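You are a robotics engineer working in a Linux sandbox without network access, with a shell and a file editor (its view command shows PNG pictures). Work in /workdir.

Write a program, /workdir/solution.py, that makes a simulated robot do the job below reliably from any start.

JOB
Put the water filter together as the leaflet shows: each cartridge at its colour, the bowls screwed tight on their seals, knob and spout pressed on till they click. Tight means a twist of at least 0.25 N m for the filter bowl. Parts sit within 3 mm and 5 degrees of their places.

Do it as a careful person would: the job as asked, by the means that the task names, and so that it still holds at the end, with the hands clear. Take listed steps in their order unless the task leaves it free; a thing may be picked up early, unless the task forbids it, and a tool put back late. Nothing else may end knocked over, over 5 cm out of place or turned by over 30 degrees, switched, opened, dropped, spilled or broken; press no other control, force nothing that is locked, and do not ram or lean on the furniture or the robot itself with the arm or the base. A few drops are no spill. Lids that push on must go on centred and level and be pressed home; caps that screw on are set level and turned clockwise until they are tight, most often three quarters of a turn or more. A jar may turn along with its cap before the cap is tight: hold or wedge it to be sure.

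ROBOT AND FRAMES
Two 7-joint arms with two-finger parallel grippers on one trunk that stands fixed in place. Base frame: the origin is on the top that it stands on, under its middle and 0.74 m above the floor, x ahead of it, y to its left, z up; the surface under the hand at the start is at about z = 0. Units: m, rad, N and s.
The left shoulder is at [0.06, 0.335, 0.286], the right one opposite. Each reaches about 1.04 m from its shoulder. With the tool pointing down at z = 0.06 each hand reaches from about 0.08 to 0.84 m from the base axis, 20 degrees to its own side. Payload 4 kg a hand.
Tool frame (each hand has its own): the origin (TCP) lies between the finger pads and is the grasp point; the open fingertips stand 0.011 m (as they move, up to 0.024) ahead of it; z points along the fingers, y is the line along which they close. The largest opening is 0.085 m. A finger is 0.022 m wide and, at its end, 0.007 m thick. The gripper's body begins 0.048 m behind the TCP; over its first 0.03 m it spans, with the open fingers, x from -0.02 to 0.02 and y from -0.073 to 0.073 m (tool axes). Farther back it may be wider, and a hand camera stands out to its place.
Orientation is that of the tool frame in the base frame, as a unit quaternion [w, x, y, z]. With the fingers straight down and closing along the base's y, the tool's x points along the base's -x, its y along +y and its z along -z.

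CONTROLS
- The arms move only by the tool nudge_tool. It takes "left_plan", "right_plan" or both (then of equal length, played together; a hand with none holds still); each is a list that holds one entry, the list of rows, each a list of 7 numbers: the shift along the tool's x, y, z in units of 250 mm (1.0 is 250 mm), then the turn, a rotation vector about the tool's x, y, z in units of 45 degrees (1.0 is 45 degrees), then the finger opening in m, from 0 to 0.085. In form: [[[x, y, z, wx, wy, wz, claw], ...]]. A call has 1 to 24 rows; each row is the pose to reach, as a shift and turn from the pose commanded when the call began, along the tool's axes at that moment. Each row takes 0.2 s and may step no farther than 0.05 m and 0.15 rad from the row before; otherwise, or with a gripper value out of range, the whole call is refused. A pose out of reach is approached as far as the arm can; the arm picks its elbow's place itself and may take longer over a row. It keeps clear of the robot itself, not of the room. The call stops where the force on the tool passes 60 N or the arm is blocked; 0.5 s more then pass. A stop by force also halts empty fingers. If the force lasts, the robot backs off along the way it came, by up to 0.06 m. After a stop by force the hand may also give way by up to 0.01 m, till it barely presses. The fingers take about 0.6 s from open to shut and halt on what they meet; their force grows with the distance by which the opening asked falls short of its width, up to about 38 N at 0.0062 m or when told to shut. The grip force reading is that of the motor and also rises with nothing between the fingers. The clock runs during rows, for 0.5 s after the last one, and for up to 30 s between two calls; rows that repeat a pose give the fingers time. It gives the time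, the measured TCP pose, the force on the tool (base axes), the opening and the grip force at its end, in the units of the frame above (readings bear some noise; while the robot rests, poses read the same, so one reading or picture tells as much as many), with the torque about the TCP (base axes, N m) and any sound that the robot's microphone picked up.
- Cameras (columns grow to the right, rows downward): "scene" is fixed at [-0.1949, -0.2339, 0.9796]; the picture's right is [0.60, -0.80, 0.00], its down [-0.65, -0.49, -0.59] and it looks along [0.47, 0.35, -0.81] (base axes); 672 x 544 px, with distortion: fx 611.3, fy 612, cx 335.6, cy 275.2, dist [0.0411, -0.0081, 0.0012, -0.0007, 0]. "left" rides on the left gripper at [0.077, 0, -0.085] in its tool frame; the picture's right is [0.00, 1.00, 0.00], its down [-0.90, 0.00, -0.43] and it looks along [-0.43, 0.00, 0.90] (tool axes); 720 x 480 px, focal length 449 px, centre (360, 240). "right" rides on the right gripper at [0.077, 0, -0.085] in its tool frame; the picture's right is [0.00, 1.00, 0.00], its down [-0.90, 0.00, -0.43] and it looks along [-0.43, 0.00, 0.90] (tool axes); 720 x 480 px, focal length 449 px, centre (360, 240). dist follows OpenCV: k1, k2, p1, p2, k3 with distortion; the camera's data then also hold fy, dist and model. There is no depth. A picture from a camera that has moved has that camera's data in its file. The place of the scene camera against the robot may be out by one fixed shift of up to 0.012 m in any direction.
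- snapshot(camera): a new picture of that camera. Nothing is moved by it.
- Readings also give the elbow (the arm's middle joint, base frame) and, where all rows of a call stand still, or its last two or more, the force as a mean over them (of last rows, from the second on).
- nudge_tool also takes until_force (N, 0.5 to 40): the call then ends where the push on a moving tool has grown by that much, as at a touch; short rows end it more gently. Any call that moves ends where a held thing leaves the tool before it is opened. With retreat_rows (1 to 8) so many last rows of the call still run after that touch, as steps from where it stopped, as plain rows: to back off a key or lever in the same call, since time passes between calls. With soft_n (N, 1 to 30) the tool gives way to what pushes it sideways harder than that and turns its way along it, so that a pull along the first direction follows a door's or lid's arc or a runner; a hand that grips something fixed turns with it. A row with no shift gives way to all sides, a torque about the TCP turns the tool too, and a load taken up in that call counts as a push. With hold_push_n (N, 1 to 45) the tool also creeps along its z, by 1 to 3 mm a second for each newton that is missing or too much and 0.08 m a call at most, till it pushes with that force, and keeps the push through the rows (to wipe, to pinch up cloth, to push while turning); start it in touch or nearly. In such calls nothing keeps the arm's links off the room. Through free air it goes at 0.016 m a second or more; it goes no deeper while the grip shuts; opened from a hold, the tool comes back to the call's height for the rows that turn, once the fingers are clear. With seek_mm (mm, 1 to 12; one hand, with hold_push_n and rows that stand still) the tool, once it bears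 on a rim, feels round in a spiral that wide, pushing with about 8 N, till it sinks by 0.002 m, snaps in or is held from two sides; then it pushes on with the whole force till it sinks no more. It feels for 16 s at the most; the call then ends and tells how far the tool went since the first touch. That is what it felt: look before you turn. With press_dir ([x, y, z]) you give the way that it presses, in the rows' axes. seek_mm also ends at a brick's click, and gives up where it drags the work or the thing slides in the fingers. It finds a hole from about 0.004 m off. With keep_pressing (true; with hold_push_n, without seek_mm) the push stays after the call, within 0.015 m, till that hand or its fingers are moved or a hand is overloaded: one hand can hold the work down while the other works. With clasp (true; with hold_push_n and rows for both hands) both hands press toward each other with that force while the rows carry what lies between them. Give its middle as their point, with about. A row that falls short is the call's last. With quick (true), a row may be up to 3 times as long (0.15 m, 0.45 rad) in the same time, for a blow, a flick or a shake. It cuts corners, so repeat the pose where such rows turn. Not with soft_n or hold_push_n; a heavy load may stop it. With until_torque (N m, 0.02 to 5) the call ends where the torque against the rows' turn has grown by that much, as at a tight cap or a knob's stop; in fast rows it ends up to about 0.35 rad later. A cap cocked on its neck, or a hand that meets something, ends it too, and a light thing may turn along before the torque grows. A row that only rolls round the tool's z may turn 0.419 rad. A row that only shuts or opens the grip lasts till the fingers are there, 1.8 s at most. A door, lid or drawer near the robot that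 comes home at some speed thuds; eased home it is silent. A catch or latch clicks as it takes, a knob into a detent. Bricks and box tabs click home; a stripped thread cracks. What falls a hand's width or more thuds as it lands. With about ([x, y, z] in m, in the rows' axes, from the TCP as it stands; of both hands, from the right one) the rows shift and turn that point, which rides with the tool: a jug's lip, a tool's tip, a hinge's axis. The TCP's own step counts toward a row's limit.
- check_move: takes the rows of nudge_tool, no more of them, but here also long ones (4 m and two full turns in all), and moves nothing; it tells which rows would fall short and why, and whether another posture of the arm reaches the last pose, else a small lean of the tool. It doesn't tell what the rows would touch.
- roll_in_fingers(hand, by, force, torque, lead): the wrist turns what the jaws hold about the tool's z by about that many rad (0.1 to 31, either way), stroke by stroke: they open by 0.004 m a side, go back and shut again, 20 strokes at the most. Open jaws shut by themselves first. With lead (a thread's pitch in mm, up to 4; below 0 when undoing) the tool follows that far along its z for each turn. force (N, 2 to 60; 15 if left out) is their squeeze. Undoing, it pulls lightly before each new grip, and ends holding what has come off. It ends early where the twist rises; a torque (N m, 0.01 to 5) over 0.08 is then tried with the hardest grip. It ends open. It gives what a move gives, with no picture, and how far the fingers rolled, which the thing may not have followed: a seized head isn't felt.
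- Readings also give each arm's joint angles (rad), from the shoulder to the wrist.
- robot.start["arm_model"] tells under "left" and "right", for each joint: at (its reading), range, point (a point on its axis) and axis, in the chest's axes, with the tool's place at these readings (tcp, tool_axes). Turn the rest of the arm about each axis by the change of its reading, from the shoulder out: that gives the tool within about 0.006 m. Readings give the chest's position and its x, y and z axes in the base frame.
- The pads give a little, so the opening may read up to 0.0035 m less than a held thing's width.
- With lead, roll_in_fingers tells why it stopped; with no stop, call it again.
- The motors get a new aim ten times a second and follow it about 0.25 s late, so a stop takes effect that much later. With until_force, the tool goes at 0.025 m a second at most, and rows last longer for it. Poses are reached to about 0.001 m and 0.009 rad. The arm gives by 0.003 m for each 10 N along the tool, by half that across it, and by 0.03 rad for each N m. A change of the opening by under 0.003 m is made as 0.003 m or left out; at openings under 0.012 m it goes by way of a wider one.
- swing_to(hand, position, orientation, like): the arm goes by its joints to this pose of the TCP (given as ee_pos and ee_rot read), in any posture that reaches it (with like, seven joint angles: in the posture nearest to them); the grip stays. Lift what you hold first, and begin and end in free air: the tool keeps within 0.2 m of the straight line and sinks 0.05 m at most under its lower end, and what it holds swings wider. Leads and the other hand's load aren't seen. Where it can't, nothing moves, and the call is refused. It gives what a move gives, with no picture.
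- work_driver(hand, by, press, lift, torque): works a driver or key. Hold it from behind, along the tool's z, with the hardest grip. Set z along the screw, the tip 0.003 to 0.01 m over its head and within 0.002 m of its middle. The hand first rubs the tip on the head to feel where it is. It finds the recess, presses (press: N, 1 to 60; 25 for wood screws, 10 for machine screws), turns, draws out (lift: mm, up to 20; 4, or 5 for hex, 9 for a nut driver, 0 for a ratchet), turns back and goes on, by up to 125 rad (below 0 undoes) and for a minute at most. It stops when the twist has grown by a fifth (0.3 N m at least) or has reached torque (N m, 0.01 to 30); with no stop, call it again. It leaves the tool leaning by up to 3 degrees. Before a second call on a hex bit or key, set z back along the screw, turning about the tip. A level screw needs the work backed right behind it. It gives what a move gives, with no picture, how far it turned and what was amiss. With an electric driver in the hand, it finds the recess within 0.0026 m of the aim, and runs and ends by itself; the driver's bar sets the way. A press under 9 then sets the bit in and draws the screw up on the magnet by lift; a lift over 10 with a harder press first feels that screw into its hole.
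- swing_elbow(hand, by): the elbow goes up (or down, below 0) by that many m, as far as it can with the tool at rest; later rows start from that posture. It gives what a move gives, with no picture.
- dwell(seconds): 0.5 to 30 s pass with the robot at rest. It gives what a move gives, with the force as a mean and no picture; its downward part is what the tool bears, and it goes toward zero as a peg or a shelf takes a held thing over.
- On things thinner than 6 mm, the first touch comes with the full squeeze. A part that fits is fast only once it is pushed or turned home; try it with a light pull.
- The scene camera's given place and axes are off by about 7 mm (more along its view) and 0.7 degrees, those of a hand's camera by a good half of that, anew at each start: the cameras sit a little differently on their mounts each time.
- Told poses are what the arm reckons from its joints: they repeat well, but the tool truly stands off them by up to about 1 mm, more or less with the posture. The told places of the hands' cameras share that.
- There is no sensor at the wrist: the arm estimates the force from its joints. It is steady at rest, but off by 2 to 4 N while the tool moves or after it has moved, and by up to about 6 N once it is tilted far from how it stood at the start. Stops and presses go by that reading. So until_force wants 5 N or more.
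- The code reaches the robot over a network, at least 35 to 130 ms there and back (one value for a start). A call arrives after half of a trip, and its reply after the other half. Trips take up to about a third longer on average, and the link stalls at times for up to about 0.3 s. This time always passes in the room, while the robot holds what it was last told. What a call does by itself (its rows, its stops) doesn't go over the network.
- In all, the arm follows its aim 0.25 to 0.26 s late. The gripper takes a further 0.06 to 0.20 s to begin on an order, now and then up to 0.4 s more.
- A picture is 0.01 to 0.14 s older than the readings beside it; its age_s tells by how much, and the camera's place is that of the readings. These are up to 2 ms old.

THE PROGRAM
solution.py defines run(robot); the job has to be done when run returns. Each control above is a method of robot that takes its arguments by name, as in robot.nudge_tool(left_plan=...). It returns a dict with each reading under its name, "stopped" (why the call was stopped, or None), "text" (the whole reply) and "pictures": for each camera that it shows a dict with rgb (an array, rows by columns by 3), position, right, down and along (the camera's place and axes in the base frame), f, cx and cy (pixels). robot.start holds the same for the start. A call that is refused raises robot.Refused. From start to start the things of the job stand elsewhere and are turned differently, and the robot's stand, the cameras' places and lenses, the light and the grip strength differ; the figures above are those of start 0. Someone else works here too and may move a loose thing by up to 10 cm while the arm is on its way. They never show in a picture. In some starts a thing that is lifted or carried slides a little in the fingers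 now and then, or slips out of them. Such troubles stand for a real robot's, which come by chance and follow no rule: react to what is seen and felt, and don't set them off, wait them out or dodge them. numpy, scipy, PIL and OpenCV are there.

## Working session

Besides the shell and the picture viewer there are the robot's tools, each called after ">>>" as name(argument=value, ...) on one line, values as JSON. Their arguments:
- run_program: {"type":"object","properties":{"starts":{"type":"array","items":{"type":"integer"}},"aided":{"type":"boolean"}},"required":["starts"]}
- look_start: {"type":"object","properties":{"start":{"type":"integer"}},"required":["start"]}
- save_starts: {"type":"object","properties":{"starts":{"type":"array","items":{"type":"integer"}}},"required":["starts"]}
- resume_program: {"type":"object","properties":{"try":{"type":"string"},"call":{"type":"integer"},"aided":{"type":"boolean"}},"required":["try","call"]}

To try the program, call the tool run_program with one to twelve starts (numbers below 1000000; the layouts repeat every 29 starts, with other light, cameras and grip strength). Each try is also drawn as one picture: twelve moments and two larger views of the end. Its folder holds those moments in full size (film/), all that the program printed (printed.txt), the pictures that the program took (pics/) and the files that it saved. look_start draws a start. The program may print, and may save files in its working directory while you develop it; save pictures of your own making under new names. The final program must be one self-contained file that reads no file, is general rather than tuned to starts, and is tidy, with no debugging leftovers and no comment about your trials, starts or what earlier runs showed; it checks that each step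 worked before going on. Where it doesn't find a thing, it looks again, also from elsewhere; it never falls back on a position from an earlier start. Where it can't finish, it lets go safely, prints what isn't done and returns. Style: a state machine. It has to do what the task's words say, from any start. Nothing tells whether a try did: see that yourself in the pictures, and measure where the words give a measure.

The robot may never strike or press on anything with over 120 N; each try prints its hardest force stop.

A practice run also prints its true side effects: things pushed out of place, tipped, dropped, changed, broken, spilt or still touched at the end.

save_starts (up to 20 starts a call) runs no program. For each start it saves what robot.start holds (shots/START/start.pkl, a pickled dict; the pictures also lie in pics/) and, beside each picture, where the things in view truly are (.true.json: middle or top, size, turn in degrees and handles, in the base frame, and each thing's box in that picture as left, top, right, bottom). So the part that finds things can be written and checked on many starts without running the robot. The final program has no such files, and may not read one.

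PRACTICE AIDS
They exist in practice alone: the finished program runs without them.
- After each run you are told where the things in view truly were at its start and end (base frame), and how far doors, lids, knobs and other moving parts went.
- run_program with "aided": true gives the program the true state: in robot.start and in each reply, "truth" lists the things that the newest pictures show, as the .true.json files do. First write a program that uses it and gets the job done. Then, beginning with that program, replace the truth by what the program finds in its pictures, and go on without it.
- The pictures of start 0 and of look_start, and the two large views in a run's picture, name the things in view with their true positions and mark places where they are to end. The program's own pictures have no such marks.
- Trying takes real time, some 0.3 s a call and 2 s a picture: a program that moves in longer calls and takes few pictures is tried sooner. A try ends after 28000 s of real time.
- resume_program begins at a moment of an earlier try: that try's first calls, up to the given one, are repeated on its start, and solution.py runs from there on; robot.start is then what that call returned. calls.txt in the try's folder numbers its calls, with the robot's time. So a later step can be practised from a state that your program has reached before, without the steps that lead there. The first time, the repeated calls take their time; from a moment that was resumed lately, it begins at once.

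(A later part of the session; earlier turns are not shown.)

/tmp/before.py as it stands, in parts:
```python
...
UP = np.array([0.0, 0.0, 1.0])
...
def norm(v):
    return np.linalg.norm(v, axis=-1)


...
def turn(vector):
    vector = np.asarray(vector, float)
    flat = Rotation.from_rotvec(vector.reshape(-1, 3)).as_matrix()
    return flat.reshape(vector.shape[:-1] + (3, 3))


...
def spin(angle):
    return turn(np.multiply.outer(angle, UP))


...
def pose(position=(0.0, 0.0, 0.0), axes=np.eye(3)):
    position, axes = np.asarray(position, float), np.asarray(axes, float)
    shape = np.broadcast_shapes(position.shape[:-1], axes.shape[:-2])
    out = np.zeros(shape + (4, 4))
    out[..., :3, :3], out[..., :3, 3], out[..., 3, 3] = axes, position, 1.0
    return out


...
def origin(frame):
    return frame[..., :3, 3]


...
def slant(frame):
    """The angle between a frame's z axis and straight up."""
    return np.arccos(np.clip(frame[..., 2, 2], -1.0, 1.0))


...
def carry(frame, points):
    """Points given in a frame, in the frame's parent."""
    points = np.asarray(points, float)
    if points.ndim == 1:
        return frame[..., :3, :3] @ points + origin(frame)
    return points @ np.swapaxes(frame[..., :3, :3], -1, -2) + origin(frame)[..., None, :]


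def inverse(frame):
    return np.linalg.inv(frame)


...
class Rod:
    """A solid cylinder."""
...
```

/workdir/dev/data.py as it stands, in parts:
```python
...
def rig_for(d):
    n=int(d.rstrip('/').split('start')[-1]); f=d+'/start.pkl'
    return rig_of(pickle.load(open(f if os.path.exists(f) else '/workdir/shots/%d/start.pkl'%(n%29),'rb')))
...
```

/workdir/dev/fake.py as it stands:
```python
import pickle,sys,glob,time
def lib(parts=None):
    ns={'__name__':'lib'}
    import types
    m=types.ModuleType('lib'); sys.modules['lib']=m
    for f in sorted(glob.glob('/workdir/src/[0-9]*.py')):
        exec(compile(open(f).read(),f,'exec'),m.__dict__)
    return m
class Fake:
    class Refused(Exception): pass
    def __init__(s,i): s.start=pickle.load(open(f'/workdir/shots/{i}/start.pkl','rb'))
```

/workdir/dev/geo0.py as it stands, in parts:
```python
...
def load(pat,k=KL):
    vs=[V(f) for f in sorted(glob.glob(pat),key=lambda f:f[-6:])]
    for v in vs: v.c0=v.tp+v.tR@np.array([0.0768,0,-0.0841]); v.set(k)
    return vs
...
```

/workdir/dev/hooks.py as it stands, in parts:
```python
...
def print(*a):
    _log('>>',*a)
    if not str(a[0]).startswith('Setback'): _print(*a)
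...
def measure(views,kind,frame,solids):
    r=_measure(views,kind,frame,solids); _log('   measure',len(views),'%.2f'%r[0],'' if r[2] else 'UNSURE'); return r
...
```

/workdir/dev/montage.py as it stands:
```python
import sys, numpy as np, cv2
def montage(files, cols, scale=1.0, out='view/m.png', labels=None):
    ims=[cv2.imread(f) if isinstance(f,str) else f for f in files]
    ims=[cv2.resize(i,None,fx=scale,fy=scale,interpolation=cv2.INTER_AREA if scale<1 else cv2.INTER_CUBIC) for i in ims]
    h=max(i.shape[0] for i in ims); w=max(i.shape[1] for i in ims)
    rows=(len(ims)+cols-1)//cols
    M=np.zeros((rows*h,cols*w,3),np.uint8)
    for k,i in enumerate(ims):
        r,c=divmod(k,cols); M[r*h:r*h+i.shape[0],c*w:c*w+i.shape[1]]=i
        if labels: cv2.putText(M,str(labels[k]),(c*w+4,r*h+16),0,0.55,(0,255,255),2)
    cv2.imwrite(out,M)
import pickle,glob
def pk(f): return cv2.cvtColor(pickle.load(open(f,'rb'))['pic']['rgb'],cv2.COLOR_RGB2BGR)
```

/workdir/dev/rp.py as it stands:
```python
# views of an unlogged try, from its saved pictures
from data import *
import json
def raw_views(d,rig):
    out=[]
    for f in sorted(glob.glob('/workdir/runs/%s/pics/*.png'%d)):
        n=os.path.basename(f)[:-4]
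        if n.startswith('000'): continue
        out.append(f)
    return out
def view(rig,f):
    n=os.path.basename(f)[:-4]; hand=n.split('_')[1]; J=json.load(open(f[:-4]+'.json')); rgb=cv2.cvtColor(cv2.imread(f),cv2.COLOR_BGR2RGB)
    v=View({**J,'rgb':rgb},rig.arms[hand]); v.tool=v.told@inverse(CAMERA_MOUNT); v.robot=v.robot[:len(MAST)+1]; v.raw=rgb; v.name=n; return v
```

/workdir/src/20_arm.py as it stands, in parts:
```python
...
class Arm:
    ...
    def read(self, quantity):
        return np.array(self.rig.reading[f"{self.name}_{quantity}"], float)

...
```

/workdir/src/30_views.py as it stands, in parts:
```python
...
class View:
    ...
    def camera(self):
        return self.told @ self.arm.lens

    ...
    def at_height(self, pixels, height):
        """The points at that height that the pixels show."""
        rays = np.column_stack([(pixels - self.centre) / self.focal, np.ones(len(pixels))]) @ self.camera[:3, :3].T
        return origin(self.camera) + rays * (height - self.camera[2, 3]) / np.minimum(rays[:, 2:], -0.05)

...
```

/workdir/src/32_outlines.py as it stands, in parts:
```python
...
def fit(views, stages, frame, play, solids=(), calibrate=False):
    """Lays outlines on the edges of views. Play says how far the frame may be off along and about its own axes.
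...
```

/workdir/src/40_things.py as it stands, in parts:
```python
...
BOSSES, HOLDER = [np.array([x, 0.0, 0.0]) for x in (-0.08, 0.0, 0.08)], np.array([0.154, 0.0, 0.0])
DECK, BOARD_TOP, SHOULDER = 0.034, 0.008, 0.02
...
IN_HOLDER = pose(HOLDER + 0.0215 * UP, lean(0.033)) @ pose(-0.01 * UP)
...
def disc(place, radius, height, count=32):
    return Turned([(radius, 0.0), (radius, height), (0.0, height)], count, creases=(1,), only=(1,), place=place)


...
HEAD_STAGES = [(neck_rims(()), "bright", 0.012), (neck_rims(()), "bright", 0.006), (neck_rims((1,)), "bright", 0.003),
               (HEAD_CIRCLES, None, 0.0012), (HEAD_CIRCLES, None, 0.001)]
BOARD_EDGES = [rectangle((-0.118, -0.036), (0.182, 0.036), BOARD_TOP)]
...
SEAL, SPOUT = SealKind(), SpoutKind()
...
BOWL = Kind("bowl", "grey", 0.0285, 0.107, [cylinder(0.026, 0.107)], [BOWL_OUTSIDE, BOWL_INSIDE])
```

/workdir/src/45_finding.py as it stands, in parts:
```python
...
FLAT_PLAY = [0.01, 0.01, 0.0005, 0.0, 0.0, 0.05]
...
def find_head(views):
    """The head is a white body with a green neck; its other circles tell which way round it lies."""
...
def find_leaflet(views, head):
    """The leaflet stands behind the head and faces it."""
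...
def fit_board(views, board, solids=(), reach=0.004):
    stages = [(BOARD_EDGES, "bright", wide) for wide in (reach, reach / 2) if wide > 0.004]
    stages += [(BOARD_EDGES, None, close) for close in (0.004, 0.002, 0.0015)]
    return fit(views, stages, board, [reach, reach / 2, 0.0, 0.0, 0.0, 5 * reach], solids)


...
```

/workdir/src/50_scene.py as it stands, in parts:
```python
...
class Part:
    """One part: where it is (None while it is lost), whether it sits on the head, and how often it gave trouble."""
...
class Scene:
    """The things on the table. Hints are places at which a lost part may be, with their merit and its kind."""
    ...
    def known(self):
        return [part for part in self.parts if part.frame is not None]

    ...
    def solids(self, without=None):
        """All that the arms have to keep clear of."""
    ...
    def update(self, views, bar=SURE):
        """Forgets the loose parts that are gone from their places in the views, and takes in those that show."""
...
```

```bash
cd /workdir/dev && cat data.py | head -80; grep -l "fit_board\|follow_board" *.py; ls ../shots | tr '\n' ' '
```

```text
import sys,glob,pickle,os,time; sys.path.insert(0,'/workdir/dev')
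from fake import lib,Fake
from montage import montage
m=lib(); globals().update({k:v for k,v in m.__dict__.items() if not k.startswith('__')})
def rig_of(start):
    class R: 
        class Refused(Exception): pass
    r=R(); r.start=start; return Rig(r)
def rig_for(d):
    n=int(d.rstrip('/').split('start')[-1]); f=d+'/start.pkl'
    return rig_of(pickle.load(open(f if os.path.exists(f) else '/workdir/shots/%d/start.pkl'%(n%29),'rb')))
def load(rig,f):
    D=pickle.load(open(f,'rb')); hand='left' if f[-7]=='l' else 'right'
    rig.reading={**rig.reading,**D['last']}
    v=View(D['pic'],rig.arms[hand]); v.truth=D.get('truth') or []; v.raw=D['pic']['rgb']; v.name=f.split('/')[-1][:-4]
    return v
def bgr(v): return cv2.cvtColor(v.raw,cv2.COLOR_RGB2BGR)
def layers(v,solids=()):
    L=v.layers; im=np.zeros(v.raw.shape,np.float32)
    for k,c in (('red',(0,0,255)),('green',(0,255,0)),('blue',(255,0,0)),('grey',(130,130,130))): im+=L[k][...,None]*np.array(c,np.float32)
    c=v.clear(solids); im[c==0]=im[c==0]*.5+np.array([70,0,70]); return np.clip(im,0,255).astype(np.uint8)
def dots(im,uv,col=(255,0,255),sc=1):
    for u in np.reshape(uv,(-1,2)):
        if np.all(np.abs(u)<5000): cv2.circle(im,(int(round((u[0]+.5)*sc-.5)),int(round((u[1]+.5)*sc-.5))),0 if sc==1 else 1,col,-1)
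    return im
def run_views(d,which=None):
    """views of a logged try, with the final lenses"""
    d=glob.glob('/workdir/runs/'+d+'*')[0]; r=rig_for(d); M=pickle.load(open(d+'/meta.pkl','rb'))
    files=sorted([f for f in glob.glob(d+'/pics/*.png') if not os.path.basename(f).startswith('000_')],key=lambda f:int(os.path.basename(f).split('_')[0]))
    assert len(files)>=len(M),(len(files),len(M))
    for x in M: r.arms[x['hand']].lens=x['lens']
    for i,(x,f) in enumerate(zip(M,files)):
        if which is None or (which(x) if callable(which) else i in which):
            r.reading={**r.reading,**x['last']}; rgb=cv2.cvtColor(cv2.imread(f),cv2.COLOR_BGR2RGB)
            v=View({**x['pic'],'rgb':rgb},r.arms[x['hand']]); v.raw=rgb; v.truth=x['truth']; v.meta=x; v.name='%s#%d'%(d.split('/')[-1],i); v.index=i
            yield v
final_057.py
final_066.py
g3.py
g5.py
hooks.py
sim.py
z7.py
0 1 10 11 12 13 14 15 16 17 18 19 2 20 21 22 23 24 25 26 27 28 3 300 301 302 303 304 305 306 307 308 309 310 311 312 313 314 315 316 317 318 319 4 5 6 7 8 9 
```

```bash
cd /workdir/dev && cat > z8.py <<'E'
# the board's fit in the first examine of recorded tries, with and without the seals masked
from rp import *
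from multiprocessing import Pool
def one(d):
    n=int(d.split('start')[1])
    rig=rig_for('/workdir/runs/x_start%d'%n); F=raw_views(d,rig)[:30]; V=[view(rig,f) for f in F]
    s=Scene(rig)
    for k in range(3,8):
        s.head=find_head(V[:k])
        if s.head is not None:
            s.leaflet=find_leaflet(V[:k],s.head)
            if s.leaflet is not None: break
    else: return d,None
    heads={}
    def cal(views):
        a=views[0].arm; head=heads.get(a,fit(views[:1],HEAD_STAGES,s.head,FLAT_PLAY)[0])
        for _ in range(2): head,share=fit(views,HEAD_STAGES,pose(origin(head)*[1,1,0],head[:3,:3]),[0.01,0.01,0.0002,0,0,.03],calibrate=True)
        heads[a]=s.head=head
    if V[k].arm is not V[k+1].arm or V[k+2].arm is not V[k+3].arm: return d,None
    cal(V[k:k+2]); cal(V[k+2:k+4]); s.update(V[:k+4])
    # the two runs of four near looks
    j=next((j for j in range(k+4,len(V)-9) if len({v.arm for v in V[j:j+4]})==1 and len({v.arm for v in V[j+4:j+8]})==1 and V[j].arm is not V[j+4].arm
            and all(norm((v.at_height(np.array([[360.,240.]]),0.05)[0]-origin(s.head))[:2])<0.2 and v.camera[2,3]<0.27 for v in V[j:j+8])),None)
    if j is None: return d,None
    for i in range(k+4,j): s.update([V[i]])
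    for a in (j,j+4): cal([v for v in V[k:k+4] if v.arm is V[a].arm]+V[a:a+4])
    vs=V[j+8:j+10]
    if s.board is None: return d,None
    for v in vs: s.update([v])
    seals=[p for p in s.known() if p.kind is SEAL]
    ms=[measure(vs,SEAL,p.frame,s.clutter(p)) for p in seals]
    good=[origin(f) for m_,f,_ in ms if m_>0.8 and slant(f)<0.06]
    if not good: return d,None
    def err(b): 
        o=np.array([min((carry(inverse(b),g)-boss for boss in BOSSES),key=norm) for g in good]).mean(axis=0)
        return o[:2]*1000
    out={}
    clutter=s.clutter(Part(BOWL))
    masks={'plain':clutter,'rings':clutter+[x for p in seals for x in SEAL.solids(p.frame)],
           'posts':clutter+[Rod(p.middle*[1,1,0]+BOARD_TOP*UP,p.middle,SEAL.radius) for p in seals]}
    e0=err(s.board)/1000
    for name,c in masks.items():
        r=[]
        for dx in (None,0,-0.003,0.003,-0.008,0.008):
            b=s.board if dx is None else s.board@pose([e0[0]+dx,e0[1]+0.3*dx,0])
            board,share=max((fit_board(vs,b,c,reach) for reach in (0.004,0.016)),key=lambda i:i[1])
            r.append((*err(board if share>0.55 else b),share))
        out[name]=np.array(r)
    return d,out
ds=sorted(os.path.basename(d) for d in glob.glob('/workdir/runs/06[67]_*'))
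with Pool(os.cpu_count()) as p:
    for d,o in p.imap(one,ds):
        print(d,'-' if o is None else ' | '.join('%s %s (%.2f)'%(k,' '.join('%5.1f'%x for x in r[:,0]),r[:,2].mean()) for k,r in o.items()),flush=True)
E
nproc; time OMP_NUM_THREADS=1 python z8.py
```

```text
2
066_start505 plain   0.9   0.9   0.9   0.9   1.1  -3.1 (0.82) | rings   0.8   0.7   0.8   0.7   0.8   0.7 (0.77) | posts   0.9   0.9   0.9   0.9   0.9   0.7 (0.77)
066_start506 plain  -9.1   0.0   0.1  -6.0  -9.1  -9.1 (0.88) | rings  -0.1  -0.1  -0.1  -0.1   8.4 -10.7 (0.96) | posts  -0.0  -0.0  -0.0  -0.1   8.3  -9.2 (0.97)
066_start507 plain  -0.1  -0.1  -0.1  -0.1  -0.1  -0.1 (0.91) | rings  -0.1  -0.1  -0.1  -0.1  -0.1  -0.1 (0.93) | posts  -0.1  -0.1  -0.1  -0.1  -0.1  -0.1 (0.93)
066_start508 plain   0.4   0.4   0.4   0.4  -4.1 -10.2 (0.91) | rings   0.3   0.3   0.4   0.3   0.3 -10.3 (0.99) | posts   0.3   0.3   0.3   0.3   0.5 -10.1 (0.99)
066_start509 plain  -0.6  -0.6  -0.6  -0.6  -0.6  -0.6 (0.88) | rings  -0.6  -0.6  -0.6  -0.6  -0.6  -0.6 (0.91) | posts  -0.6  -0.6  -0.6  -0.6  -0.6  -0.6 (0.92)
066_start510 plain  -0.1  -0.1  -0.1  -0.0   0.0  -5.7 (0.93) | rings  -0.2  -0.1  -0.1  -0.2  -0.2  -0.3 (1.00) | posts  -0.2  -0.1  -0.1  -0.2  -0.2  -0.3 (1.00)
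066_start511 plain  -0.7  -0.8  -0.7  -0.8  -0.8  -6.5 (0.69) | rings  -0.7  -0.7  -0.7  -0.8  -0.8  -0.7 (0.74) | posts  -0.7  -0.7  -0.7  -0.7  -0.8  -0.7 (0.74)
066_start512 plain  -0.7  -0.7  -0.7  -0.7  -0.7 -12.4 (0.89) | rings  -0.7  -0.7  -0.7  -0.7  -0.7  -0.7 (0.96) | posts  -0.7  -0.7  -0.7  -0.7  -0.7  -0.7 (0.95)
066_start513 plain  -0.1  -0.1  -0.1  -0.1  -0.1  -0.1 (0.91) | rings  -0.1  -0.0  -0.1  -0.0   1.2  -0.1 (0.97) | posts  -0.1  -0.0  -0.1  -0.1  -0.0  -0.1 (0.98)
066_start514 plain   0.5   0.5   0.5   0.5   0.5   0.5 (0.88) | rings   0.8   0.7   0.7   0.8   0.8   0.8 (1.00) | posts   0.5   0.6   0.6   0.5   0.6  -7.9 (1.00)
066_start515 plain  -0.7  -0.7  -1.3  -1.4  -1.3  -1.4 (0.94) | rings  -0.5  -0.5  -0.4  -0.5   8.0  -0.5 (0.98) | posts  -0.5  -0.5  -0.4  -0.6   8.0  -8.0 (0.98)
066_start516 plain  -0.4  -0.3  -0.3  -0.3  -0.3  -5.5 (0.92) | rings  -0.4  -0.4  -0.4  -0.4  -0.4  -8.1 (0.98) | posts  -0.4  -0.4  -0.4  -0.4  -0.4  -8.1 (0.98)
067_start517 plain  -0.3  -0.3  -0.3  -0.4   9.0  -7.4 (0.87) | rings  -0.3  -0.3  -0.3  -0.3   9.4  -7.9 (0.95) | posts  -0.3  -0.3  -0.3  -0.4   9.4  -7.9 (0.95)
067_start518 plain  -0.1  -0.1  -0.0  -0.1  -0.0  -0.1 (0.98) | rings  -0.2  -0.2  -0.2  -0.2  -0.2  -0.2 (1.00) | posts  -0.2  -0.2  -0.2  -0.2  -0.2  -0.2 (1.00)
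067_start519 plain  -0.2  -0.2  -0.2  -0.2  -7.8  -7.1 (0.88) | rings  -0.3  -0.3  -0.2  -0.3  -0.2  -0.2 (0.98) | posts  -0.3  -0.2  -0.2  -0.3  -0.2  -0.3 (0.98)
067_start520 plain   0.2   0.1   0.2  -0.0   0.1  -9.1 (0.83) | rings   0.1   0.1   0.1  -0.0   0.0   0.0 (0.87) | posts   0.1   0.0   0.1  -0.0   0.1   0.1 (0.87)
067_start521 plain  -0.4  -0.4  -0.4  -0.4  -0.4  -0.4 (0.95) | rings  -0.4  -0.4  -0.4  -0.4  -0.4  -0.4 (0.97) | posts  -0.4  -0.4  -0.4  -0.4  -0.4  -0.4 (0.97)
067_start522 plain  -0.6  -0.6  -0.6  -0.6  -0.6 -10.0 (0.88) | rings  -0.6  -0.6  -0.6  -0.6  -0.5  -0.7 (0.94) | posts  -0.7  -0.7  -0.6  -0.7  -0.7  -0.7 (0.95)
067_start523 plain   0.2   0.2   0.2  -0.1   3.9  -9.6 (0.83) | rings   0.1   0.3   0.3  -0.1   0.6   0.1 (0.86) | posts   0.3   0.2   0.1  -0.1   0.1   0.3 (0.86)
067_start524 plain  -0.5  -0.6  -0.5  -0.6  -0.6  -8.2 (0.90) | rings  -0.6  -0.6  -0.6  -0.6  -0.6 -12.0 (0.97) | posts  -0.6  -0.6  -0.6  -0.6  -0.6 -12.0 (0.97)
067_start525 plain  -0.5  -0.5  -0.5  -0.5  -0.5 -11.9 (0.89) | rings  -0.5  -0.5  -0.5  -0.5  -0.5  -0.5 (0.96) | posts  -0.5  -0.5  -0.5  -0.5  -0.5  -0.5 (0.96)
067_start526 plain  -7.4  -0.4  -0.1  -0.4  -0.4  -7.4 (0.88) | rings  -0.5  -0.5  -0.4  -0.5  -0.5  -0.5 (1.00) | posts  -0.5  -0.5  -0.4  -0.5  -0.5  -0.5 (1.00)
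067_start527 -
067_start528 plain   0.3   0.3   0.3   0.3   0.3   0.3 (0.96) | rings   0.3   0.3   0.3   0.3   0.3   0.3 (0.99) | posts   0.3   0.3   0.3   0.3   0.3   0.3 (0.99)
real	8m23.577s
user	15m55.196s
sys	0m3.254s
```

```bash
cd /workdir/dev && sed -n 200,240p ../src/32_outlines.py; python - <<'E'
s=open('z8.py').read()
a=s.index('    def err(b)'); b=s.index('ds=sorted')
s=s[:a]+'''    o=np.array([min((carry(inverse(s.board),g)-boss for boss in BOSSES),key=norm) for g in good]).mean(axis=0)
    b=s.board@pose([o[0],o[1],0]); b=fit_board(vs,b,s.clutter(Part(BOWL))+[x for p in seals for x in SEAL.solids(p.frame)])[0]
    targets=[(carry(b,x+0.0225*UP),'seal') for x in BOSSES]+[(carry(b@IN_HOLDER,SPOUT.middle),'spout')]
    allF=raw_views(d,rig); tags=[]
    for f in allF[j+8:]:
        J=json.load(open(f[:-4]+'.json')); p=np.array(J['position']); al=np.array(J['along'])
        t=[(norm(np.cross(q-p,al)),norm(q-p),k) for q,k in targets]
        t=[k for off,dist,k in t if off<0.03 and 0.22<dist<0.42]
        tags.append((f,t[0] if t else None))
    pairs=[]; i=0
    while i<len(tags)-1:
        if tags[i][1] and tags[i][1]==tags[i+1][1]: pairs.append((tags[i][1],tags[i][0],tags[i+1][0])); i+=2
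        else: i+=1
    return d,dict(board=b,first=s.board,lens={k:a.lens for k,a in rig.arms.items()},head=s.head,leaflet=s.leaflet,pairs=pairs,
                  parts=[(i,p.frame) for i,p in enumerate(s.parts)])
'''+'''ds=sorted(os.path.basename(d) for d in glob.glob('/workdir/runs/06[67]_*'))
R={}
with Pool(2) as p:
    for d,o in p.imap(one,ds):
        if o: R[d]=o; print(d,[x[0] for x in o['pairs']],flush=True)
pickle.dump(R,open('boards.pkl','wb'))
'''
open('z9.py','w').write(s)
E
time OMP_NUM_THREADS=1 python z9.py
```

```text
        if layer is None and reach > 0.002:
            state = state + hunt(sightings, np.split(slopes(), np.cumsum(sizes)[:-1]), state)
            continue
        weights = np.concatenate([sighting.weights for sighting in sightings])
        scale = np.repeat([sighting.span for sighting in sightings], sizes) / 4
        for _ in range(5):
            miss, slope = shifts(state) - offsets, slopes()
            trust = weights * hits / (scale ** 2 + miss ** 2)
            curvature = slope.T * trust @ slope + np.eye(len(state))
            state = state - np.linalg.solve(curvature, slope.T @ (trust * miss) + state)
        share = np.sum(weights * hits * (np.abs(shifts(state) - offsets) < 2.5 * scale)) / weights.sum()
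    return placed(state), share

066_start505 []
066_start506 []
066_start507 []
066_start508 []
066_start509 []
066_start510 []
066_start511 []
066_start512 []
066_start513 []
066_start514 []
066_start515 []
066_start516 []
067_start517 []
067_start518 []
067_start519 []
067_start520 []
067_start521 []
067_start522 []
067_start523 []
067_start524 []
067_start525 []
067_start526 []
067_start528 []
real	7m49.156s
user	14m46.378s
sys	0m3.600s
```

```bash
cd /workdir/dev && grep -n "def viewpoints" -A16 ../src/*.py; grep -n "def camera_over" -A12 ../src/*.py; cat ../runs/067_start526/pics/101_left.json
```

```text
../src/55_plans.py:195:def viewpoints(target, distance):
../src/55_plans.py-196-    """Camera poses that show a point a little above the picture's middle, with their slants and distances."""
../src/55_plans.py-197-    slants, bearings, rolls, spans = (grid.ravel() for grid in np.meshgrid(
../src/55_plans.py-198-        [0.1, 0.35, 0.6, 0.85], np.arange(10) * np.pi / 5, np.arange(8) * np.pi / 4, [distance, 1.35 * distance]))
../src/55_plans.py-199-    sights = spin(bearings) @ lean(slants) @ DOWNWARD @ spin(rolls)
../src/55_plans.py-200-    return pose(target - spans[:, None] * sights[..., 2], sights @ turn([-0.15, 0.0, 0.0])), slants, spans
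../src/55_plans.py-201-
../src/55_plans.py:188:def camera_over(eye, target):
../src/55_plans.py-189-    """The tool's pose for a picture from eye toward target, with the robot's forward direction up in it."""
../src/55_plans.py-190-    sight = unit(np.subtract(target, eye))
../src/55_plans.py-191-    right = unit(np.cross(sight, [1.0, 0.0, 0.0]))
../src/55_plans.py-192-    return pose(eye, np.column_stack([right, np.cross(sight, right), sight])) @ inverse(CAMERA_MOUNT)
../src/55_plans.py-193-
../src/55_plans.py-194-
../src/55_plans.py-195-def viewpoints(target, distance):
../src/55_plans.py-196-    """Camera poses that show a point a little above the picture's middle, with their slants and distances."""
../src/55_plans.py-197-    slants, bearings, rolls, spans = (grid.ravel() for grid in np.meshgrid(
../src/55_plans.py-198-        [0.1, 0.35, 0.6, 0.85], np.arange(10) * np.pi / 5, np.arange(8) * np.pi / 4, [distance, 1.35 * distance]))
../src/55_plans.py-199-    sights = spin(bearings) @ lean(slants) @ DOWNWARD @ spin(rolls)
../src/55_plans.py-200-    return pose(target - spans[:, None] * sights[..., 2], sights @ turn([-0.15, 0.0, 0.0])), slants, spans
{"position": [0.328, 0.0906, 0.2489], "right": [-0.5889, -0.8082, -0.0039], "down": [-0.7099, 0.515, 0.4804], "along": [-0.3864, 0.2856, -0.877], "f": 448.7, "cx": 360.0, "cy": 240.0, "age_s": 0.049}
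```

```bash
cd /workdir/dev && cat > z10.py <<'E'
from rp import *
from multiprocessing import Pool
R=pickle.load(open('boards.pkl','rb'))
def pairs_of(d,o):
    b=o['board']; targets=[(carry(b,x+0.0225*UP),'seal') for x in BOSSES]+[(carry(b@IN_HOLDER,SPOUT.middle),'spout')]
    tags=[]
    for f in raw_views(d,None)[15:]:
        J=json.load(open(f[:-4]+'.json')); p=np.array(J['position']); A=np.column_stack([J['right'],J['down'],J['along']])
        al=(A@turn([0.15,0,0]))[:,2]
        t=[k for q,k in targets if norm(np.cross(q-p,al))<0.02 and 0.22<norm(q-p)<0.45]
        tags.append((f,t[0] if t else None))
    pairs=[]; i=0
    while i<len(tags)-1:
        if tags[i][1] and tags[i][1]==tags[i+1][1]: pairs.append((tags[i][1],tags[i][0],tags[i+1][0])); i+=2
        else: i+=1
    return pairs
CIRC=[disc(boss,0.0212,0.025) for boss in BOSSES]
CIRC2=CIRC+[disc(HOLDER,0.01,0.032,16)]
def old(vs,b,c): return max((fit_board(vs,b,c,reach) for reach in (0.004,0.016)),key=lambda i:i[1])
def mk(circ,hunts):
    def fb(views,board,solids,reach):
        stages=[(BOARD_EDGES,"bright",wide) for wide in (reach,reach/2) if wide>0.004]
        stages+=[(BOARD_EDGES+circ,None,close) for close in ((hunts if reach>0.004 else (0.004,))+(0.002,0.0015))]
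        return fit(views,stages,board,[reach,reach/2,0,0,0,5*reach],solids)
    return lambda vs,b,c: max((fb(vs,b,c,reach) for reach in (0.004,0.016)),key=lambda i:i[1])
W={'old':old,'c4':mk(CIRC,(0.004,)),'c10':mk(CIRC,(0.01,0.004))}
def one(d):
    o=R[d]; rig=rig_for('/workdir/runs/x_start'+d.split('start')[1])
    for k,l in o['lens'].items(): rig.arms[k].lens=l
    s=Scene(rig); s.head,s.leaflet,s.board=o['head'],o['leaflet'],o['board']
    P=pairs_of(d,o); P=[p for p in P if p[0]=='seal']; P=[P[0],P[-2]] if len(P)>2 else P
    P+=[p for p in pairs_of(d,o) if p[0]=='spout'][-1:]
    out=[]
    for k,a,b in P:
        for i,fr in o['parts']: s.parts[i].frame=fr if k=='seal' or s.parts[i].kind is SPOUT else None
        vs=[view(rig,a),view(rig,b)]; c=s.clutter(Part(BOWL)); row={}
        for name,w in W.items():
            r=[]
            for dx in (0,-0.008,0.008,-0.014,0.014):
                b0=o['board']@pose([dx,0.3*dx,0],spin(2*dx)); bb,share=w(vs,b0,c)
                e=origin(inverse(o['board'])@(bb if share>0.55 else b0)); r.append((e[0]*1000,share))
            row[name]=np.array(r)
        out.append((k,os.path.basename(a)[:3],row))
    return d,out
if __name__=='__main__':
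  bad={k:0 for k in W}; n=0
  with Pool(2) as p:
    for d,out in p.imap(one,list(R)):
        for k,a,row in out:
            print(d[-3:],k[:5].ljust(5),a,' | '.join('%s (%.2f)'%(' '.join('%5.1f'%x for x in r[:,0]),r[0,1]) for r in row.values()),flush=True)
            ref=np.median([r[0,0] for r in row.values()]); n+=5
            for name,r in row.items(): bad[name]+=int((abs(r[:,0]-ref)>2).sum())
  print(n,bad)
E
time OMP_NUM_THREADS=1 python z10.py
```

```text
505 seal  079  -0.1  -0.1   6.6  -0.1   9.4 (0.83) |   0.5   0.5   4.2   0.5   4.2 (0.86) |   0.5   0.5   0.5   0.5   0.5 (0.86)
505 seal  222   0.7   0.7  11.2   0.7  11.2 (0.95) |   0.2   0.2   8.0   0.2  14.0 (0.94) |   0.2   0.3   0.2   0.2   0.2 (0.94)
505 spout 547  -0.0  -0.0  -0.0  -0.0  -0.0 (1.00) |  -0.6  -0.6  -0.6  -0.6  -0.6 (0.96) |  -0.6  -0.6  -0.6  -0.6  -0.6 (0.96)
506 seal  089  -0.1   9.0   9.0   5.9   9.0 (0.93) |  -0.1  -2.8   3.3   3.3   3.3 (0.94) |  -0.1  -0.1  -0.1  -0.1  -0.1 (0.94)
506 seal  271  -2.4  -5.3   6.7 -14.3  15.8 (0.92) |  -2.4  -5.2   8.0 -14.0  14.0 (0.94) |  -2.4  -2.4  -2.4  -2.4  -1.2 (0.95)
506 spout 623  -3.2  -3.2   7.4 -16.2  -3.2 (1.00) |  -3.2  -3.5   8.0 -14.0  -3.3 (0.84) |  -3.3  -3.3  -3.3  -3.3  -3.3 (0.85)
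507 seal  077  -0.0  -0.0  -0.0  -0.0  10.2 (0.91) |   0.2   0.2   0.2   0.2  14.0 (0.94) |   0.2   0.2   0.2   0.2   0.2 (0.94)
507 seal  272  -1.1  -1.1  -1.1  -1.1  -1.1 (0.97) |  -1.1  -1.2  -1.1  -1.1  -1.1 (0.94) |  -1.1  -1.2  -1.1  -1.1  -1.1 (0.94)
507 spout 577  -0.5  -0.5  -0.5  -0.5  -0.5 (1.00) |  -1.1  -1.1  -1.1  -1.1  -1.1 (0.86) |  -1.1  -1.2  -1.2  -1.2  -1.2 (0.86)
508 seal  080  -0.1   4.5  10.5   4.5  10.5 (0.91) |   0.2   0.2   3.8   0.3  14.0 (0.94) |   0.2   0.2   0.2   0.3   0.2 (0.94)
508 seal  227   0.4   9.0   9.2   9.1   9.2 (0.97) |   0.5   4.2   4.2   4.1  14.0 (0.91) |   0.5   0.5   0.5   0.5   0.5 (0.92)
508 spout 563   0.4   0.4   0.4   0.4   0.4 (1.00) |   0.4   0.5   0.4   0.4   0.4 (0.82) |   0.4   0.4   0.4   0.4   0.4 (0.83)
509 seal  096  -0.0   0.0  -0.0   0.0   0.0 (0.88) |  -0.7  -0.7  -0.7  -0.7  -0.7 (0.91) |  -0.7  -0.7  -0.7  -0.7  -0.7 (0.91)
509 seal  201  -0.2  -0.3   8.5  -0.2  15.7 (0.93) |  -0.6  -0.6   8.0  -0.6  14.0 (0.96) |  -0.6  -0.6  -0.6  -0.6  14.0 (0.96)
509 spout 541   1.3   1.3   1.3   1.3   1.3 (1.00) |   0.5   0.5   0.5   0.5   0.5 (0.88) |   0.5   0.5   0.6   0.5   0.5 (0.88)
510 seal  092  -0.1  -0.1  -0.1  -0.1   5.5 (0.94) |  -0.1  -0.1   0.5  -0.1   1.2 (0.96) |  -0.1  -0.1  -0.1  -0.1  -0.1 (0.96)
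510 seal  248   0.1   0.1   9.0   0.1  17.8 (0.94) |   0.1   0.2   8.0   0.1  14.0 (0.97) |   0.1   0.2   0.1   0.2  14.0 (0.97)
510 spout 579  -0.4  -0.4  -0.4  -0.4  -0.4 (0.86) |   0.3   0.3   0.3   0.3   0.3 (0.80) |   0.3   0.4   0.4   0.4   0.4 (0.80)
511 seal  091   0.0  -4.7   5.8   0.0   5.6 (0.70) |  -0.7  -3.4   8.0  -0.7  14.0 (0.85) |  -0.7  -0.7  -0.7  -0.7  -0.7 (0.85)
511 seal  224  -0.9  -0.9  -0.9  -0.9  13.0 (0.98) |  -1.0  -1.0  -1.0  -1.0  14.0 (0.95) |  -1.0  -1.0  -1.0  -1.0  -0.5 (0.94)
511 spout 537  -0.3  -0.3  -0.3  -0.3  -0.3 (0.97) |  -0.3  -0.3  -0.3  -0.3  -0.3 (0.71) |  -0.3  -0.3  -0.3  -0.3  -0.3 (0.71)
512 seal  082  -0.0  -0.0  12.0  -0.0  12.0 (0.91) |  -0.7  -0.7   8.0  -0.7  14.0 (0.92) |  -0.7  -0.7   8.0  -0.7  14.0 (0.92)
512 seal  239  -0.5  -0.5  -0.5  -0.5  -0.5 (0.98) |  -0.1  -0.1  -0.2  -0.1  -0.1 (0.89) |  -0.1  -0.1  -0.1  -0.1  -0.1 (0.89)
512 spout 639  -2.3  -2.3  -2.3  -2.3  -2.3 (0.91) |  -2.1  -2.1  -2.1  -2.1  -2.1 (0.94) |  -2.1  -2.1  -2.1  -2.1  -2.1 (0.92)
513 seal  096   0.0   0.1   0.0   0.1   7.7 (0.91) |  -0.3  -0.2  -0.3  -0.3  14.0 (0.92) |  -0.3  -0.2  -0.2  -0.2  -0.3 (0.92)
513 seal  226   1.4   1.4  10.0 -14.3  20.6 (0.96) |   0.9   0.9   8.0 -14.0  14.0 (0.80) |   0.9   0.9   1.2  -2.0   2.1 (0.79)
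513 spout 542   0.0   0.0   0.0   0.0   0.0 (1.00) |   0.1   0.1   0.1   0.1   0.1 (0.75) |   0.1   0.1   0.1   0.1   0.1 (0.75)
514 seal  082   0.2   0.2   0.2   0.2   0.2 (0.88) |   0.8   0.8   0.8   0.8   0.8 (0.92) |   0.8   0.8   0.8   0.8   0.8 (0.92)
514 seal  223   1.9  10.2   8.1 -14.5  10.2 (0.90) |   1.4   3.4   8.0 -14.0  14.0 (0.90) |   1.4   1.4   1.4  -1.9   1.4 (0.90)
514 spout 546   1.7   1.7   1.7 -15.8   1.7 (1.00) |   1.8   1.8   1.8 -14.0   1.7 (0.86) |   1.7   1.8   1.8   1.8   1.7 (0.88)
515 seal  077   0.6   0.9   0.8 -13.9   9.4 (0.95) |  -0.2   0.0   0.3 -14.0   3.2 (0.94) |  -0.2  -0.2  -0.2  -1.9  -0.2 (0.94)
515 seal  228   0.1   7.7  10.3   0.1  13.2 (0.93) |  -0.2   3.2   3.2  -0.2  14.0 (0.94) |  -0.2  -0.2   3.2  -0.3  14.0 (0.94)
515 spout 566   0.0   0.1   0.1   0.0   0.1 (0.98) |  -0.2  -0.2  -0.2  -0.2  -0.2 (0.91) |  -0.2  -0.2  -0.2  -0.2  -0.2 (0.89)
516 seal  078  -0.0  -0.0   5.0  -0.0   5.1 (0.93) |  -0.2  -1.6   3.1  -0.2   3.1 (0.91) |  -0.2  -0.2  -0.2  -0.2  -0.2 (0.91)
516 seal  220   0.4   4.6  16.4   0.4  16.6 (0.96) |  -0.0   2.4   2.9  -0.0  14.0 (0.96) |  -0.0  -0.0  -0.1  -0.0  -0.0 (0.96)
516 spout 610  -2.5  -2.5  -2.5  -2.5  -2.5 (1.00) |  -2.3  -2.3  -2.3  -2.3  -2.3 (0.88) |  -2.3  -2.3  -2.3  -2.3  -2.3 (0.88)
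517 seal  075   0.0 -13.2   7.9 -15.6  13.1 (0.91) |  -0.3  -3.4   8.0 -14.0  14.0 (0.93) |  -0.3  -0.3  -0.3 -14.0   8.1 (0.94)
517 seal  185   0.0   0.1   7.6   0.0  13.8 (0.96) |  -0.1  -0.1   3.5  -0.1  14.0 (0.94) |  -0.1  -0.1   3.5  -0.1  14.0 (0.95)
517 spout 553   0.7   0.7   0.7 -14.3   0.6 (1.00) |  -0.2  -0.2  -0.2 -14.0  -0.2 (0.94) |  -0.2  -0.2  -0.2 -14.0  -0.2 (0.94)
518 seal  076  -0.2  -0.2  -0.2  -0.2  -0.2 (0.98) |   0.1   0.1   3.8   0.1   3.8 (0.96) |   0.1   0.1   0.1   0.1   0.1 (0.96)
518 seal  217   0.0   0.0  11.8   0.0  11.9 (0.96) |   0.0   0.0   8.0   0.0  14.0 (0.95) |   0.0   0.0   0.0   0.0   0.1 (0.95)
518 spout 529  -0.1  -0.1  -0.1  -0.1  -0.1 (1.00) |  -0.3  -0.3  -0.3  -0.3  -0.3 (0.96) |  -0.3  -0.3  -0.3  -0.3  -0.3 (0.96)
519 seal  086  -0.0  -0.0   9.0  -0.0   7.5 (0.92) |  -0.2  -0.2   8.0  -0.2  14.0 (0.95) |  -0.2  -0.2  -0.2  -0.2  -0.2 (0.95)
519 seal  216  -0.3  -0.3  -0.3  -0.3  -0.3 (0.97) |  -0.3  -0.3  -0.3  -0.3  -0.3 (0.95) |  -0.3  -0.3  -0.3  -0.3  -0.3 (0.95)
519 spout 519  -1.5  -1.5  -1.5  -1.5  -1.5 (1.00) |  -1.1  -1.1  -1.1  -1.1  -1.1 (0.83) |  -1.1  -1.1  -1.1  -1.1  -1.1 (0.84)
520 seal  091  -0.1  -0.1   9.3  -0.0  16.9 (0.84) |  -1.0  -1.0   8.0  -1.0  14.0 (0.82) |  -1.0  -1.0  -1.0  -1.0   0.9 (0.82)
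520 seal  229  -1.1  -1.1  -1.1  -1.1  -1.1 (0.68) |  -0.7  -0.7  -0.7  -0.7  -0.7 (0.64) |  -0.8  -0.8  -0.8  -0.8  -0.8 (0.64)
520 spout 596  -0.5  -0.5  -0.4  -0.5  -0.4 (1.00) |  -1.4  -1.4  -1.4  -1.4  -1.4 (0.90) |  -1.4  -1.4  -1.5  -1.4  -1.4 (0.90)
521 seal  080  -0.0  -0.0  -0.0  -0.0  -0.0 (0.95) |  -0.4  -0.4  -0.4  -0.4  -0.4 (0.95) |  -0.4  -0.4  -0.4  -0.4  -0.4 (0.95)
521 seal  228  -0.4   7.0   8.9  -0.4   8.9 (0.94) |  -0.4  -2.4   3.3  -0.5  14.0 (0.96) |  -0.4  -0.4  -0.5  -0.5  -0.5 (0.96)
521 spout 581  -1.2  -1.2  -1.3  -1.3  -1.2 (1.00) |  -1.3  -1.3  -1.3  -1.3  -1.3 (0.91) |  -1.3  -1.3  -1.3  -1.3  -1.3 (0.91)
522 seal  079   0.1   0.1  11.2   0.1   9.3 (0.89) |  -0.4  -0.4   3.1  -0.4   3.3 (0.93) |  -0.4  -0.4  -0.4  -0.4  -0.4 (0.94)
522 seal  220  -1.0  -1.0  -1.0  -1.0  -1.0 (0.99) |  -1.1  -1.1  -1.1  -1.1  -1.1 (0.95) |  -1.1  -1.1  -1.1  -1.1  -1.1 (0.95)
522 spout 588  -1.1  -1.1  -1.1  -1.1  -1.1 (1.00) |  -1.6  -1.6  -1.6  -1.6  -1.6 (0.95) |  -1.6  -1.6  -1.6  -1.6  -1.6 (0.95)
523 seal  078  -0.1   4.8   9.9   4.8   9.9 (0.86) |   0.0  -3.1   8.0   0.0  14.0 (0.92) |   0.0   0.0   0.0   0.0   0.0 (0.92)
523 seal  213  -1.2  -1.2  -1.2  -1.2  -1.2 (0.97) |  -1.0  -1.0  -1.0  -1.0  -1.0 (0.93) |  -1.0  -1.0  -1.0  -1.0  -1.0 (0.93)
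523 spout 516  -1.1  -1.1  -1.1  -1.1  -1.1 (1.00) |  -1.2  -1.2  -1.2  -1.2  -1.2 (0.96) |  -1.2  -1.2  -1.2  -1.2  -1.2 (0.96)
524 seal  083  -0.0  -0.0   8.1  -0.0  13.6 (0.92) |  -0.6  -0.6   8.0  -0.6  14.0 (0.88) |  -0.6  -0.6   8.0  -0.6  14.0 (0.88)
524 seal  219  -1.7  -1.7   4.8  -1.7  13.6 (0.98) |  -1.4  -1.4   8.0  -1.4  14.0 (0.95) |  -1.4  -1.4  -1.2  -1.4   2.2 (0.95)
524 spout 550  -1.5  -1.5  -1.6  -1.6  -1.5 (1.00) |  -1.9  -1.9  -1.9  -1.8  -1.9 (0.91) |  -1.9  -1.9  -1.9  -1.9  -1.9 (0.91)
525 seal  077  -0.0   0.0  13.3  -0.0  13.3 (0.92) |  -0.4  -0.4   8.0  -0.4  14.0 (0.84) |  -0.4  -0.4   8.0  -0.4  14.0 (0.84)
525 seal  219  -1.1  -1.1  -1.1 -14.4  -1.1 (0.84) |  -0.8  -0.9  -0.8 -14.0  -0.8 (0.89) |  -0.8  -0.8  -0.8  -0.8  -0.9 (0.90)
525 spout 558  -1.4  -1.5  -1.4  -1.4  23.4 (0.89) |  -1.3  -1.3  -1.3  -1.3  14.0 (0.80) |  -1.3  -1.3  -1.3  -1.3   6.8 (0.80)
526 seal  101  -0.1  -0.1   6.9  -0.1  13.3 (0.91) |  -0.5  -0.4   8.0  -0.5  14.0 (0.92) |  -0.5  -0.5  -0.5  -0.5   2.5 (0.93)
526 seal  375  -0.4   3.4   7.9   3.4  12.0 (0.92) |  -1.1  -0.9   0.8  -1.0  14.0 (0.88) |  -1.1  -1.1  -1.1  -1.1  14.0 (0.88)
526 spout 702  -3.9  -3.9  -3.9  -4.0  -3.9 (1.00) |  -4.4  -4.4  -4.4  -4.4  -4.4 (0.92) |  -4.4  -4.4  -4.4  -4.4  -4.4 (0.92)
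528 seal  093   0.0  -0.0   0.0  -0.0  15.2 (0.96) |  -0.1  -0.1  -0.1  -0.1   8.4 (0.81) |  -0.1  -0.1  -0.1  -0.1   2.4 (0.81)
528 seal  231   0.2   0.2   5.8   0.2   9.9 (0.98) |   0.6   0.6   2.3   0.6   4.5 (0.93) |   0.6   0.6   0.6   0.6   0.6 (0.93)
528 spout 604   0.3   0.3   0.3   0.3   0.3 (0.90) |   1.3   1.3   1.2   1.2   1.3 (0.72) |   1.2   1.2   1.2   1.2   1.2 (0.73)
345 {'old': 92, 'c4': 84, 'c10': 22}
real	0m36.552s
user	1m9.096s
sys	0m0.711s
```

```bash
cd /workdir/dev && python - <<'E'
s=open('z10.py').read()
s=s.replace("W={'old':old,'c4':mk(CIRC,(0.004,)),'c10':mk(CIRC,(0.01,0.004))}",'''
O=BOARD_EDGES+CIRC
def f2(reaches,yplay=0.5):
    def fb(views,board,solids,reach):
        stages=[(O,None,r) for r in (reach,reach/2) if r>0.004]+[(O,None,r) for r in (0.004,0.002,0.0015)]
        return fit(views,stages,board,[reach,reach*yplay,0,0,0,5*reach],solids)
    return lambda vs,b,c: max((fb(vs,b,c,reach) for reach in reaches),key=lambda i:i[1])
def f3(views,board,solids):
    def fb(board,reach):
        stages=[(BOARD_EDGES,"bright",wide) for wide in (reach,reach/2) if wide>0.004]
        stages+=[(O,None,r) for r in (reach,reach/2) if r>0.004]+[(O,None,r) for r in (0.004,0.002,0.0015)]
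        return fit(views,stages,board,[reach,reach/2,0,0,0,5*reach],solids)
    return max((fb(board,reach) for reach in (0.004,0.016)),key=lambda i:i[1])
W={'c10':mk(CIRC,(0.01,0.004)),'h16':f2((0.004,0.016)),'b16':f3}''')
open('z11.py','w').write(s)
E
time OMP_NUM_THREADS=1 python z11.py > /tmp/z11.txt; tail -1 /tmp/z11.txt; awk '{m=0; for(i=4;i<=NF;i++) if ($i ~ /^-?[0-9]/ && ($i>4.6||$i<-4.6)) m=1; if(m) print}' /tmp/z11.txt
```

```text
345 {'c10': 22, 'h16': 0, 'b16': 0}
509 seal  201  -0.6  -0.6  -0.6  -0.6  14.0 (0.96) |  -0.6  -0.6  -0.6  -0.6  -0.6 (0.96) |  -0.6  -0.6  -0.6  -0.6  -0.6 (0.96)
510 seal  248   0.1   0.2   0.1   0.2  14.0 (0.97) |   0.1   0.1   0.2   0.1   0.1 (0.97) |   0.1   0.2   0.2   0.1   0.2 (0.97)
512 seal  082  -0.7  -0.7   8.0  -0.7  14.0 (0.92) |  -0.7  -0.7  -0.7  -0.7  -0.7 (0.92) |  -0.7  -0.7  -0.7  -0.7  -0.7 (0.92)
515 seal  228  -0.2  -0.2   3.2  -0.3  14.0 (0.94) |  -0.3  -0.2  -0.3  -0.2  -0.2 (0.95) |  -0.2  -0.2  -0.2  -0.3  -0.2 (0.95)
517 seal  075  -0.3  -0.3  -0.3 -14.0   8.1 (0.94) |  -0.3  -0.2  -0.2  -0.2  -0.2 (0.93) |  -0.3  -0.3  -0.3  -0.2  -0.3 (0.93)
517 seal  185  -0.1  -0.1   3.5  -0.1  14.0 (0.95) |  -0.1  -0.1  -0.1  -0.1  -0.1 (0.95) |  -0.1  -0.1  -0.1  -0.1  -0.1 (0.95)
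517 spout 553  -0.2  -0.2  -0.2 -14.0  -0.2 (0.94) |  -0.2  -0.2  -0.2  -0.2  -0.2 (0.94) |  -0.2  -0.2  -0.2  -0.2  -0.2 (0.94)
524 seal  083  -0.6  -0.6   8.0  -0.6  14.0 (0.88) |  -0.6  -0.6  -0.6  -0.6  -0.6 (0.88) |  -0.6  -0.6  -0.6  -0.6  -0.6 (0.88)
525 seal  077  -0.4  -0.4   8.0  -0.4  14.0 (0.84) |  -0.4  -0.4  -0.4  -0.4  -0.4 (0.84) |  -0.4  -0.4  -0.4  -0.4  -0.4 (0.84)
525 spout 558  -1.3  -1.3  -1.3  -1.3   6.8 (0.80) |  -1.3  -1.3  -1.3  -1.3  -1.3 (0.80) |  -1.3  -1.3  -1.3  -1.4  -1.3 (0.80)
526 seal  375  -1.1  -1.1  -1.1  -1.1  14.0 (0.88) |  -1.1  -1.1  -1.1  -1.1  -1.1 (0.88) |  -1.1  -1.1  -1.1  -1.1  -1.1 (0.88)
real	0m49.089s
user	1m32.028s
sys	0m0.609s
```

```bash
cd /workdir/dev && python - <<'E'
s=open('z11.py').read()
s=s.replace("W={'c10':mk(CIRC,(0.01,0.004)),","W={'old':old,")
s=s.replace("for dx in (0,-0.008,0.008,-0.014,0.014):","for dx,dy,yaw in ((0,0,0),(0.004,0.014,0),(-0.004,-0.014,0.03),(0,0.006,0.1),(0.02,0.002,-0.08)):")
s=s.replace("pose([dx,0.3*dx,0],spin(2*dx))","pose([dx,dy,0],spin(yaw))")
s=s.replace("e=origin(inverse(o['board'])@(bb if share>0.55 else b0)); r.append((e[0]*1000,share))","bb=bb if share>0.55 else b0; q=carry(bb,np.array([BOSSES[0],HOLDER])); q0=q if not r and name=='old' else q0; r.append((norm(q-q0).max()*1000,share))")
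s=s.replace("int((abs(r[:,0]-ref)>2).sum())","(r[:,0]>3).astype(int)")
open('z12.py','w').write(s)
E
time OMP_NUM_THREADS=1 python z12.py > /tmp/z12.txt; tail -1 /tmp/z12.txt; cat g3.py g5.py | head -60; grep -l "board came up" ../runs/*/printed.txt
```

```text
345 {'old': array([ 0, 24, 32, 23, 50]), 'h16': array([0, 0, 0, 0, 4]), 'b16': array([0, 0, 0, 2, 4])}
from f3 import *
M=pickle.load(open('../runs/061_start464/meta.pkl','rb'))
for i in range(17,45):
    x=M[i]; t=[t for t in x['truth'] if 'board' in t['name']]
    print(i,x['state'],t and (t[0]['centre'],t[0]['yaw']),(carry(x['board'],[0.032,0,0])*1000).round(1)[:2])
V=list(run_views('061_start464',[25,26])); s=scene_of(V[0]); cl=s.clutter(Part(BOWL))
for r in (0.004,0.016,0.03):
    b,q=fit_board(V,s.board,cl,r); print(r,q,carry(b,[0.032,0,0]))
from f3 import *
E=[]
for d in sorted(glob.glob('/workdir/runs/06[01]*')):
    d=d.split('/')[-1]
    V=list(run_views(d,lambda x:x['state']=='examine' and (x['step'].startswith('seal') or x['step']=='spout')))
    for a,b in zip(V,V[1:]):
        if b.index!=a.index+1 or a.arm is not b.arm: continue
        t=[t for t in b.truth if 'board' in t['name']]
        if not t: continue
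        s=scene_of(b); cl=s.clutter(Part(BOWL)); r=[]
        for reach in (0.004,0.016):
            f,q=fit_board([a,b],s.board,cl,reach); r+=[q,1000*norm((carry(f,[0.032,0,0])-t[0]['centre'])[:2])]
        E.append(r)
        if max(r[1],r[3])>3.5 and max(r[0],r[2])>0.5: print(d,b.index,b.meta['step'][:5],np.round(r,2))
E=np.array(E); print(len(E),np.percentile(E,[5,50,95],axis=0).round(2))
real	0m47.011s
user	1m28.779s
sys	0m0.632s
```

```bash
cd /workdir/dev && grep -l "hangs" *.py; cat g4.py; grep -l "came up\|hang" ../runs/*/printed.txt
```

```text
final_057.py
final_066.py
hooks.py
sim.py
import glob,pickle,os,numpy as np
n=0
for d in sorted(glob.glob('/workdir/runs/0[3-9]*')):
    try: M=pickle.load(open(d+'/meta.pkl','rb'))
    except Exception: continue
    if not any(x['truth'] for x in M): continue
    n+=1
    for name in ('board','leaflet'):
      last=None
      for i,x in enumerate(M):
        t=[t for t in x['truth'] if name in t['name']]
        if t:
            c=np.array(t[0]['centre'])
            if last is not None and np.linalg.norm(c-last[0])>0.006: print(d[-12:],name,i,x['state'],x['step'],((c-last[0])*1000).round(),t[0]['yaw']-last[1])
            last=c,t[0]['yaw']
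print(n)
../runs/005_start0/printed.txt
../runs/008_start29/printed.txt
../runs/009_start29/printed.txt
../runs/014_start58/printed.txt
../runs/017_start58/printed.txt
../runs/018_start58/printed.txt
../runs/019_start58/printed.txt
../runs/021_start58/printed.txt
../runs/022_start58/printed.txt
../runs/023_start58/printed.txt
../runs/024_start58/printed.txt
```

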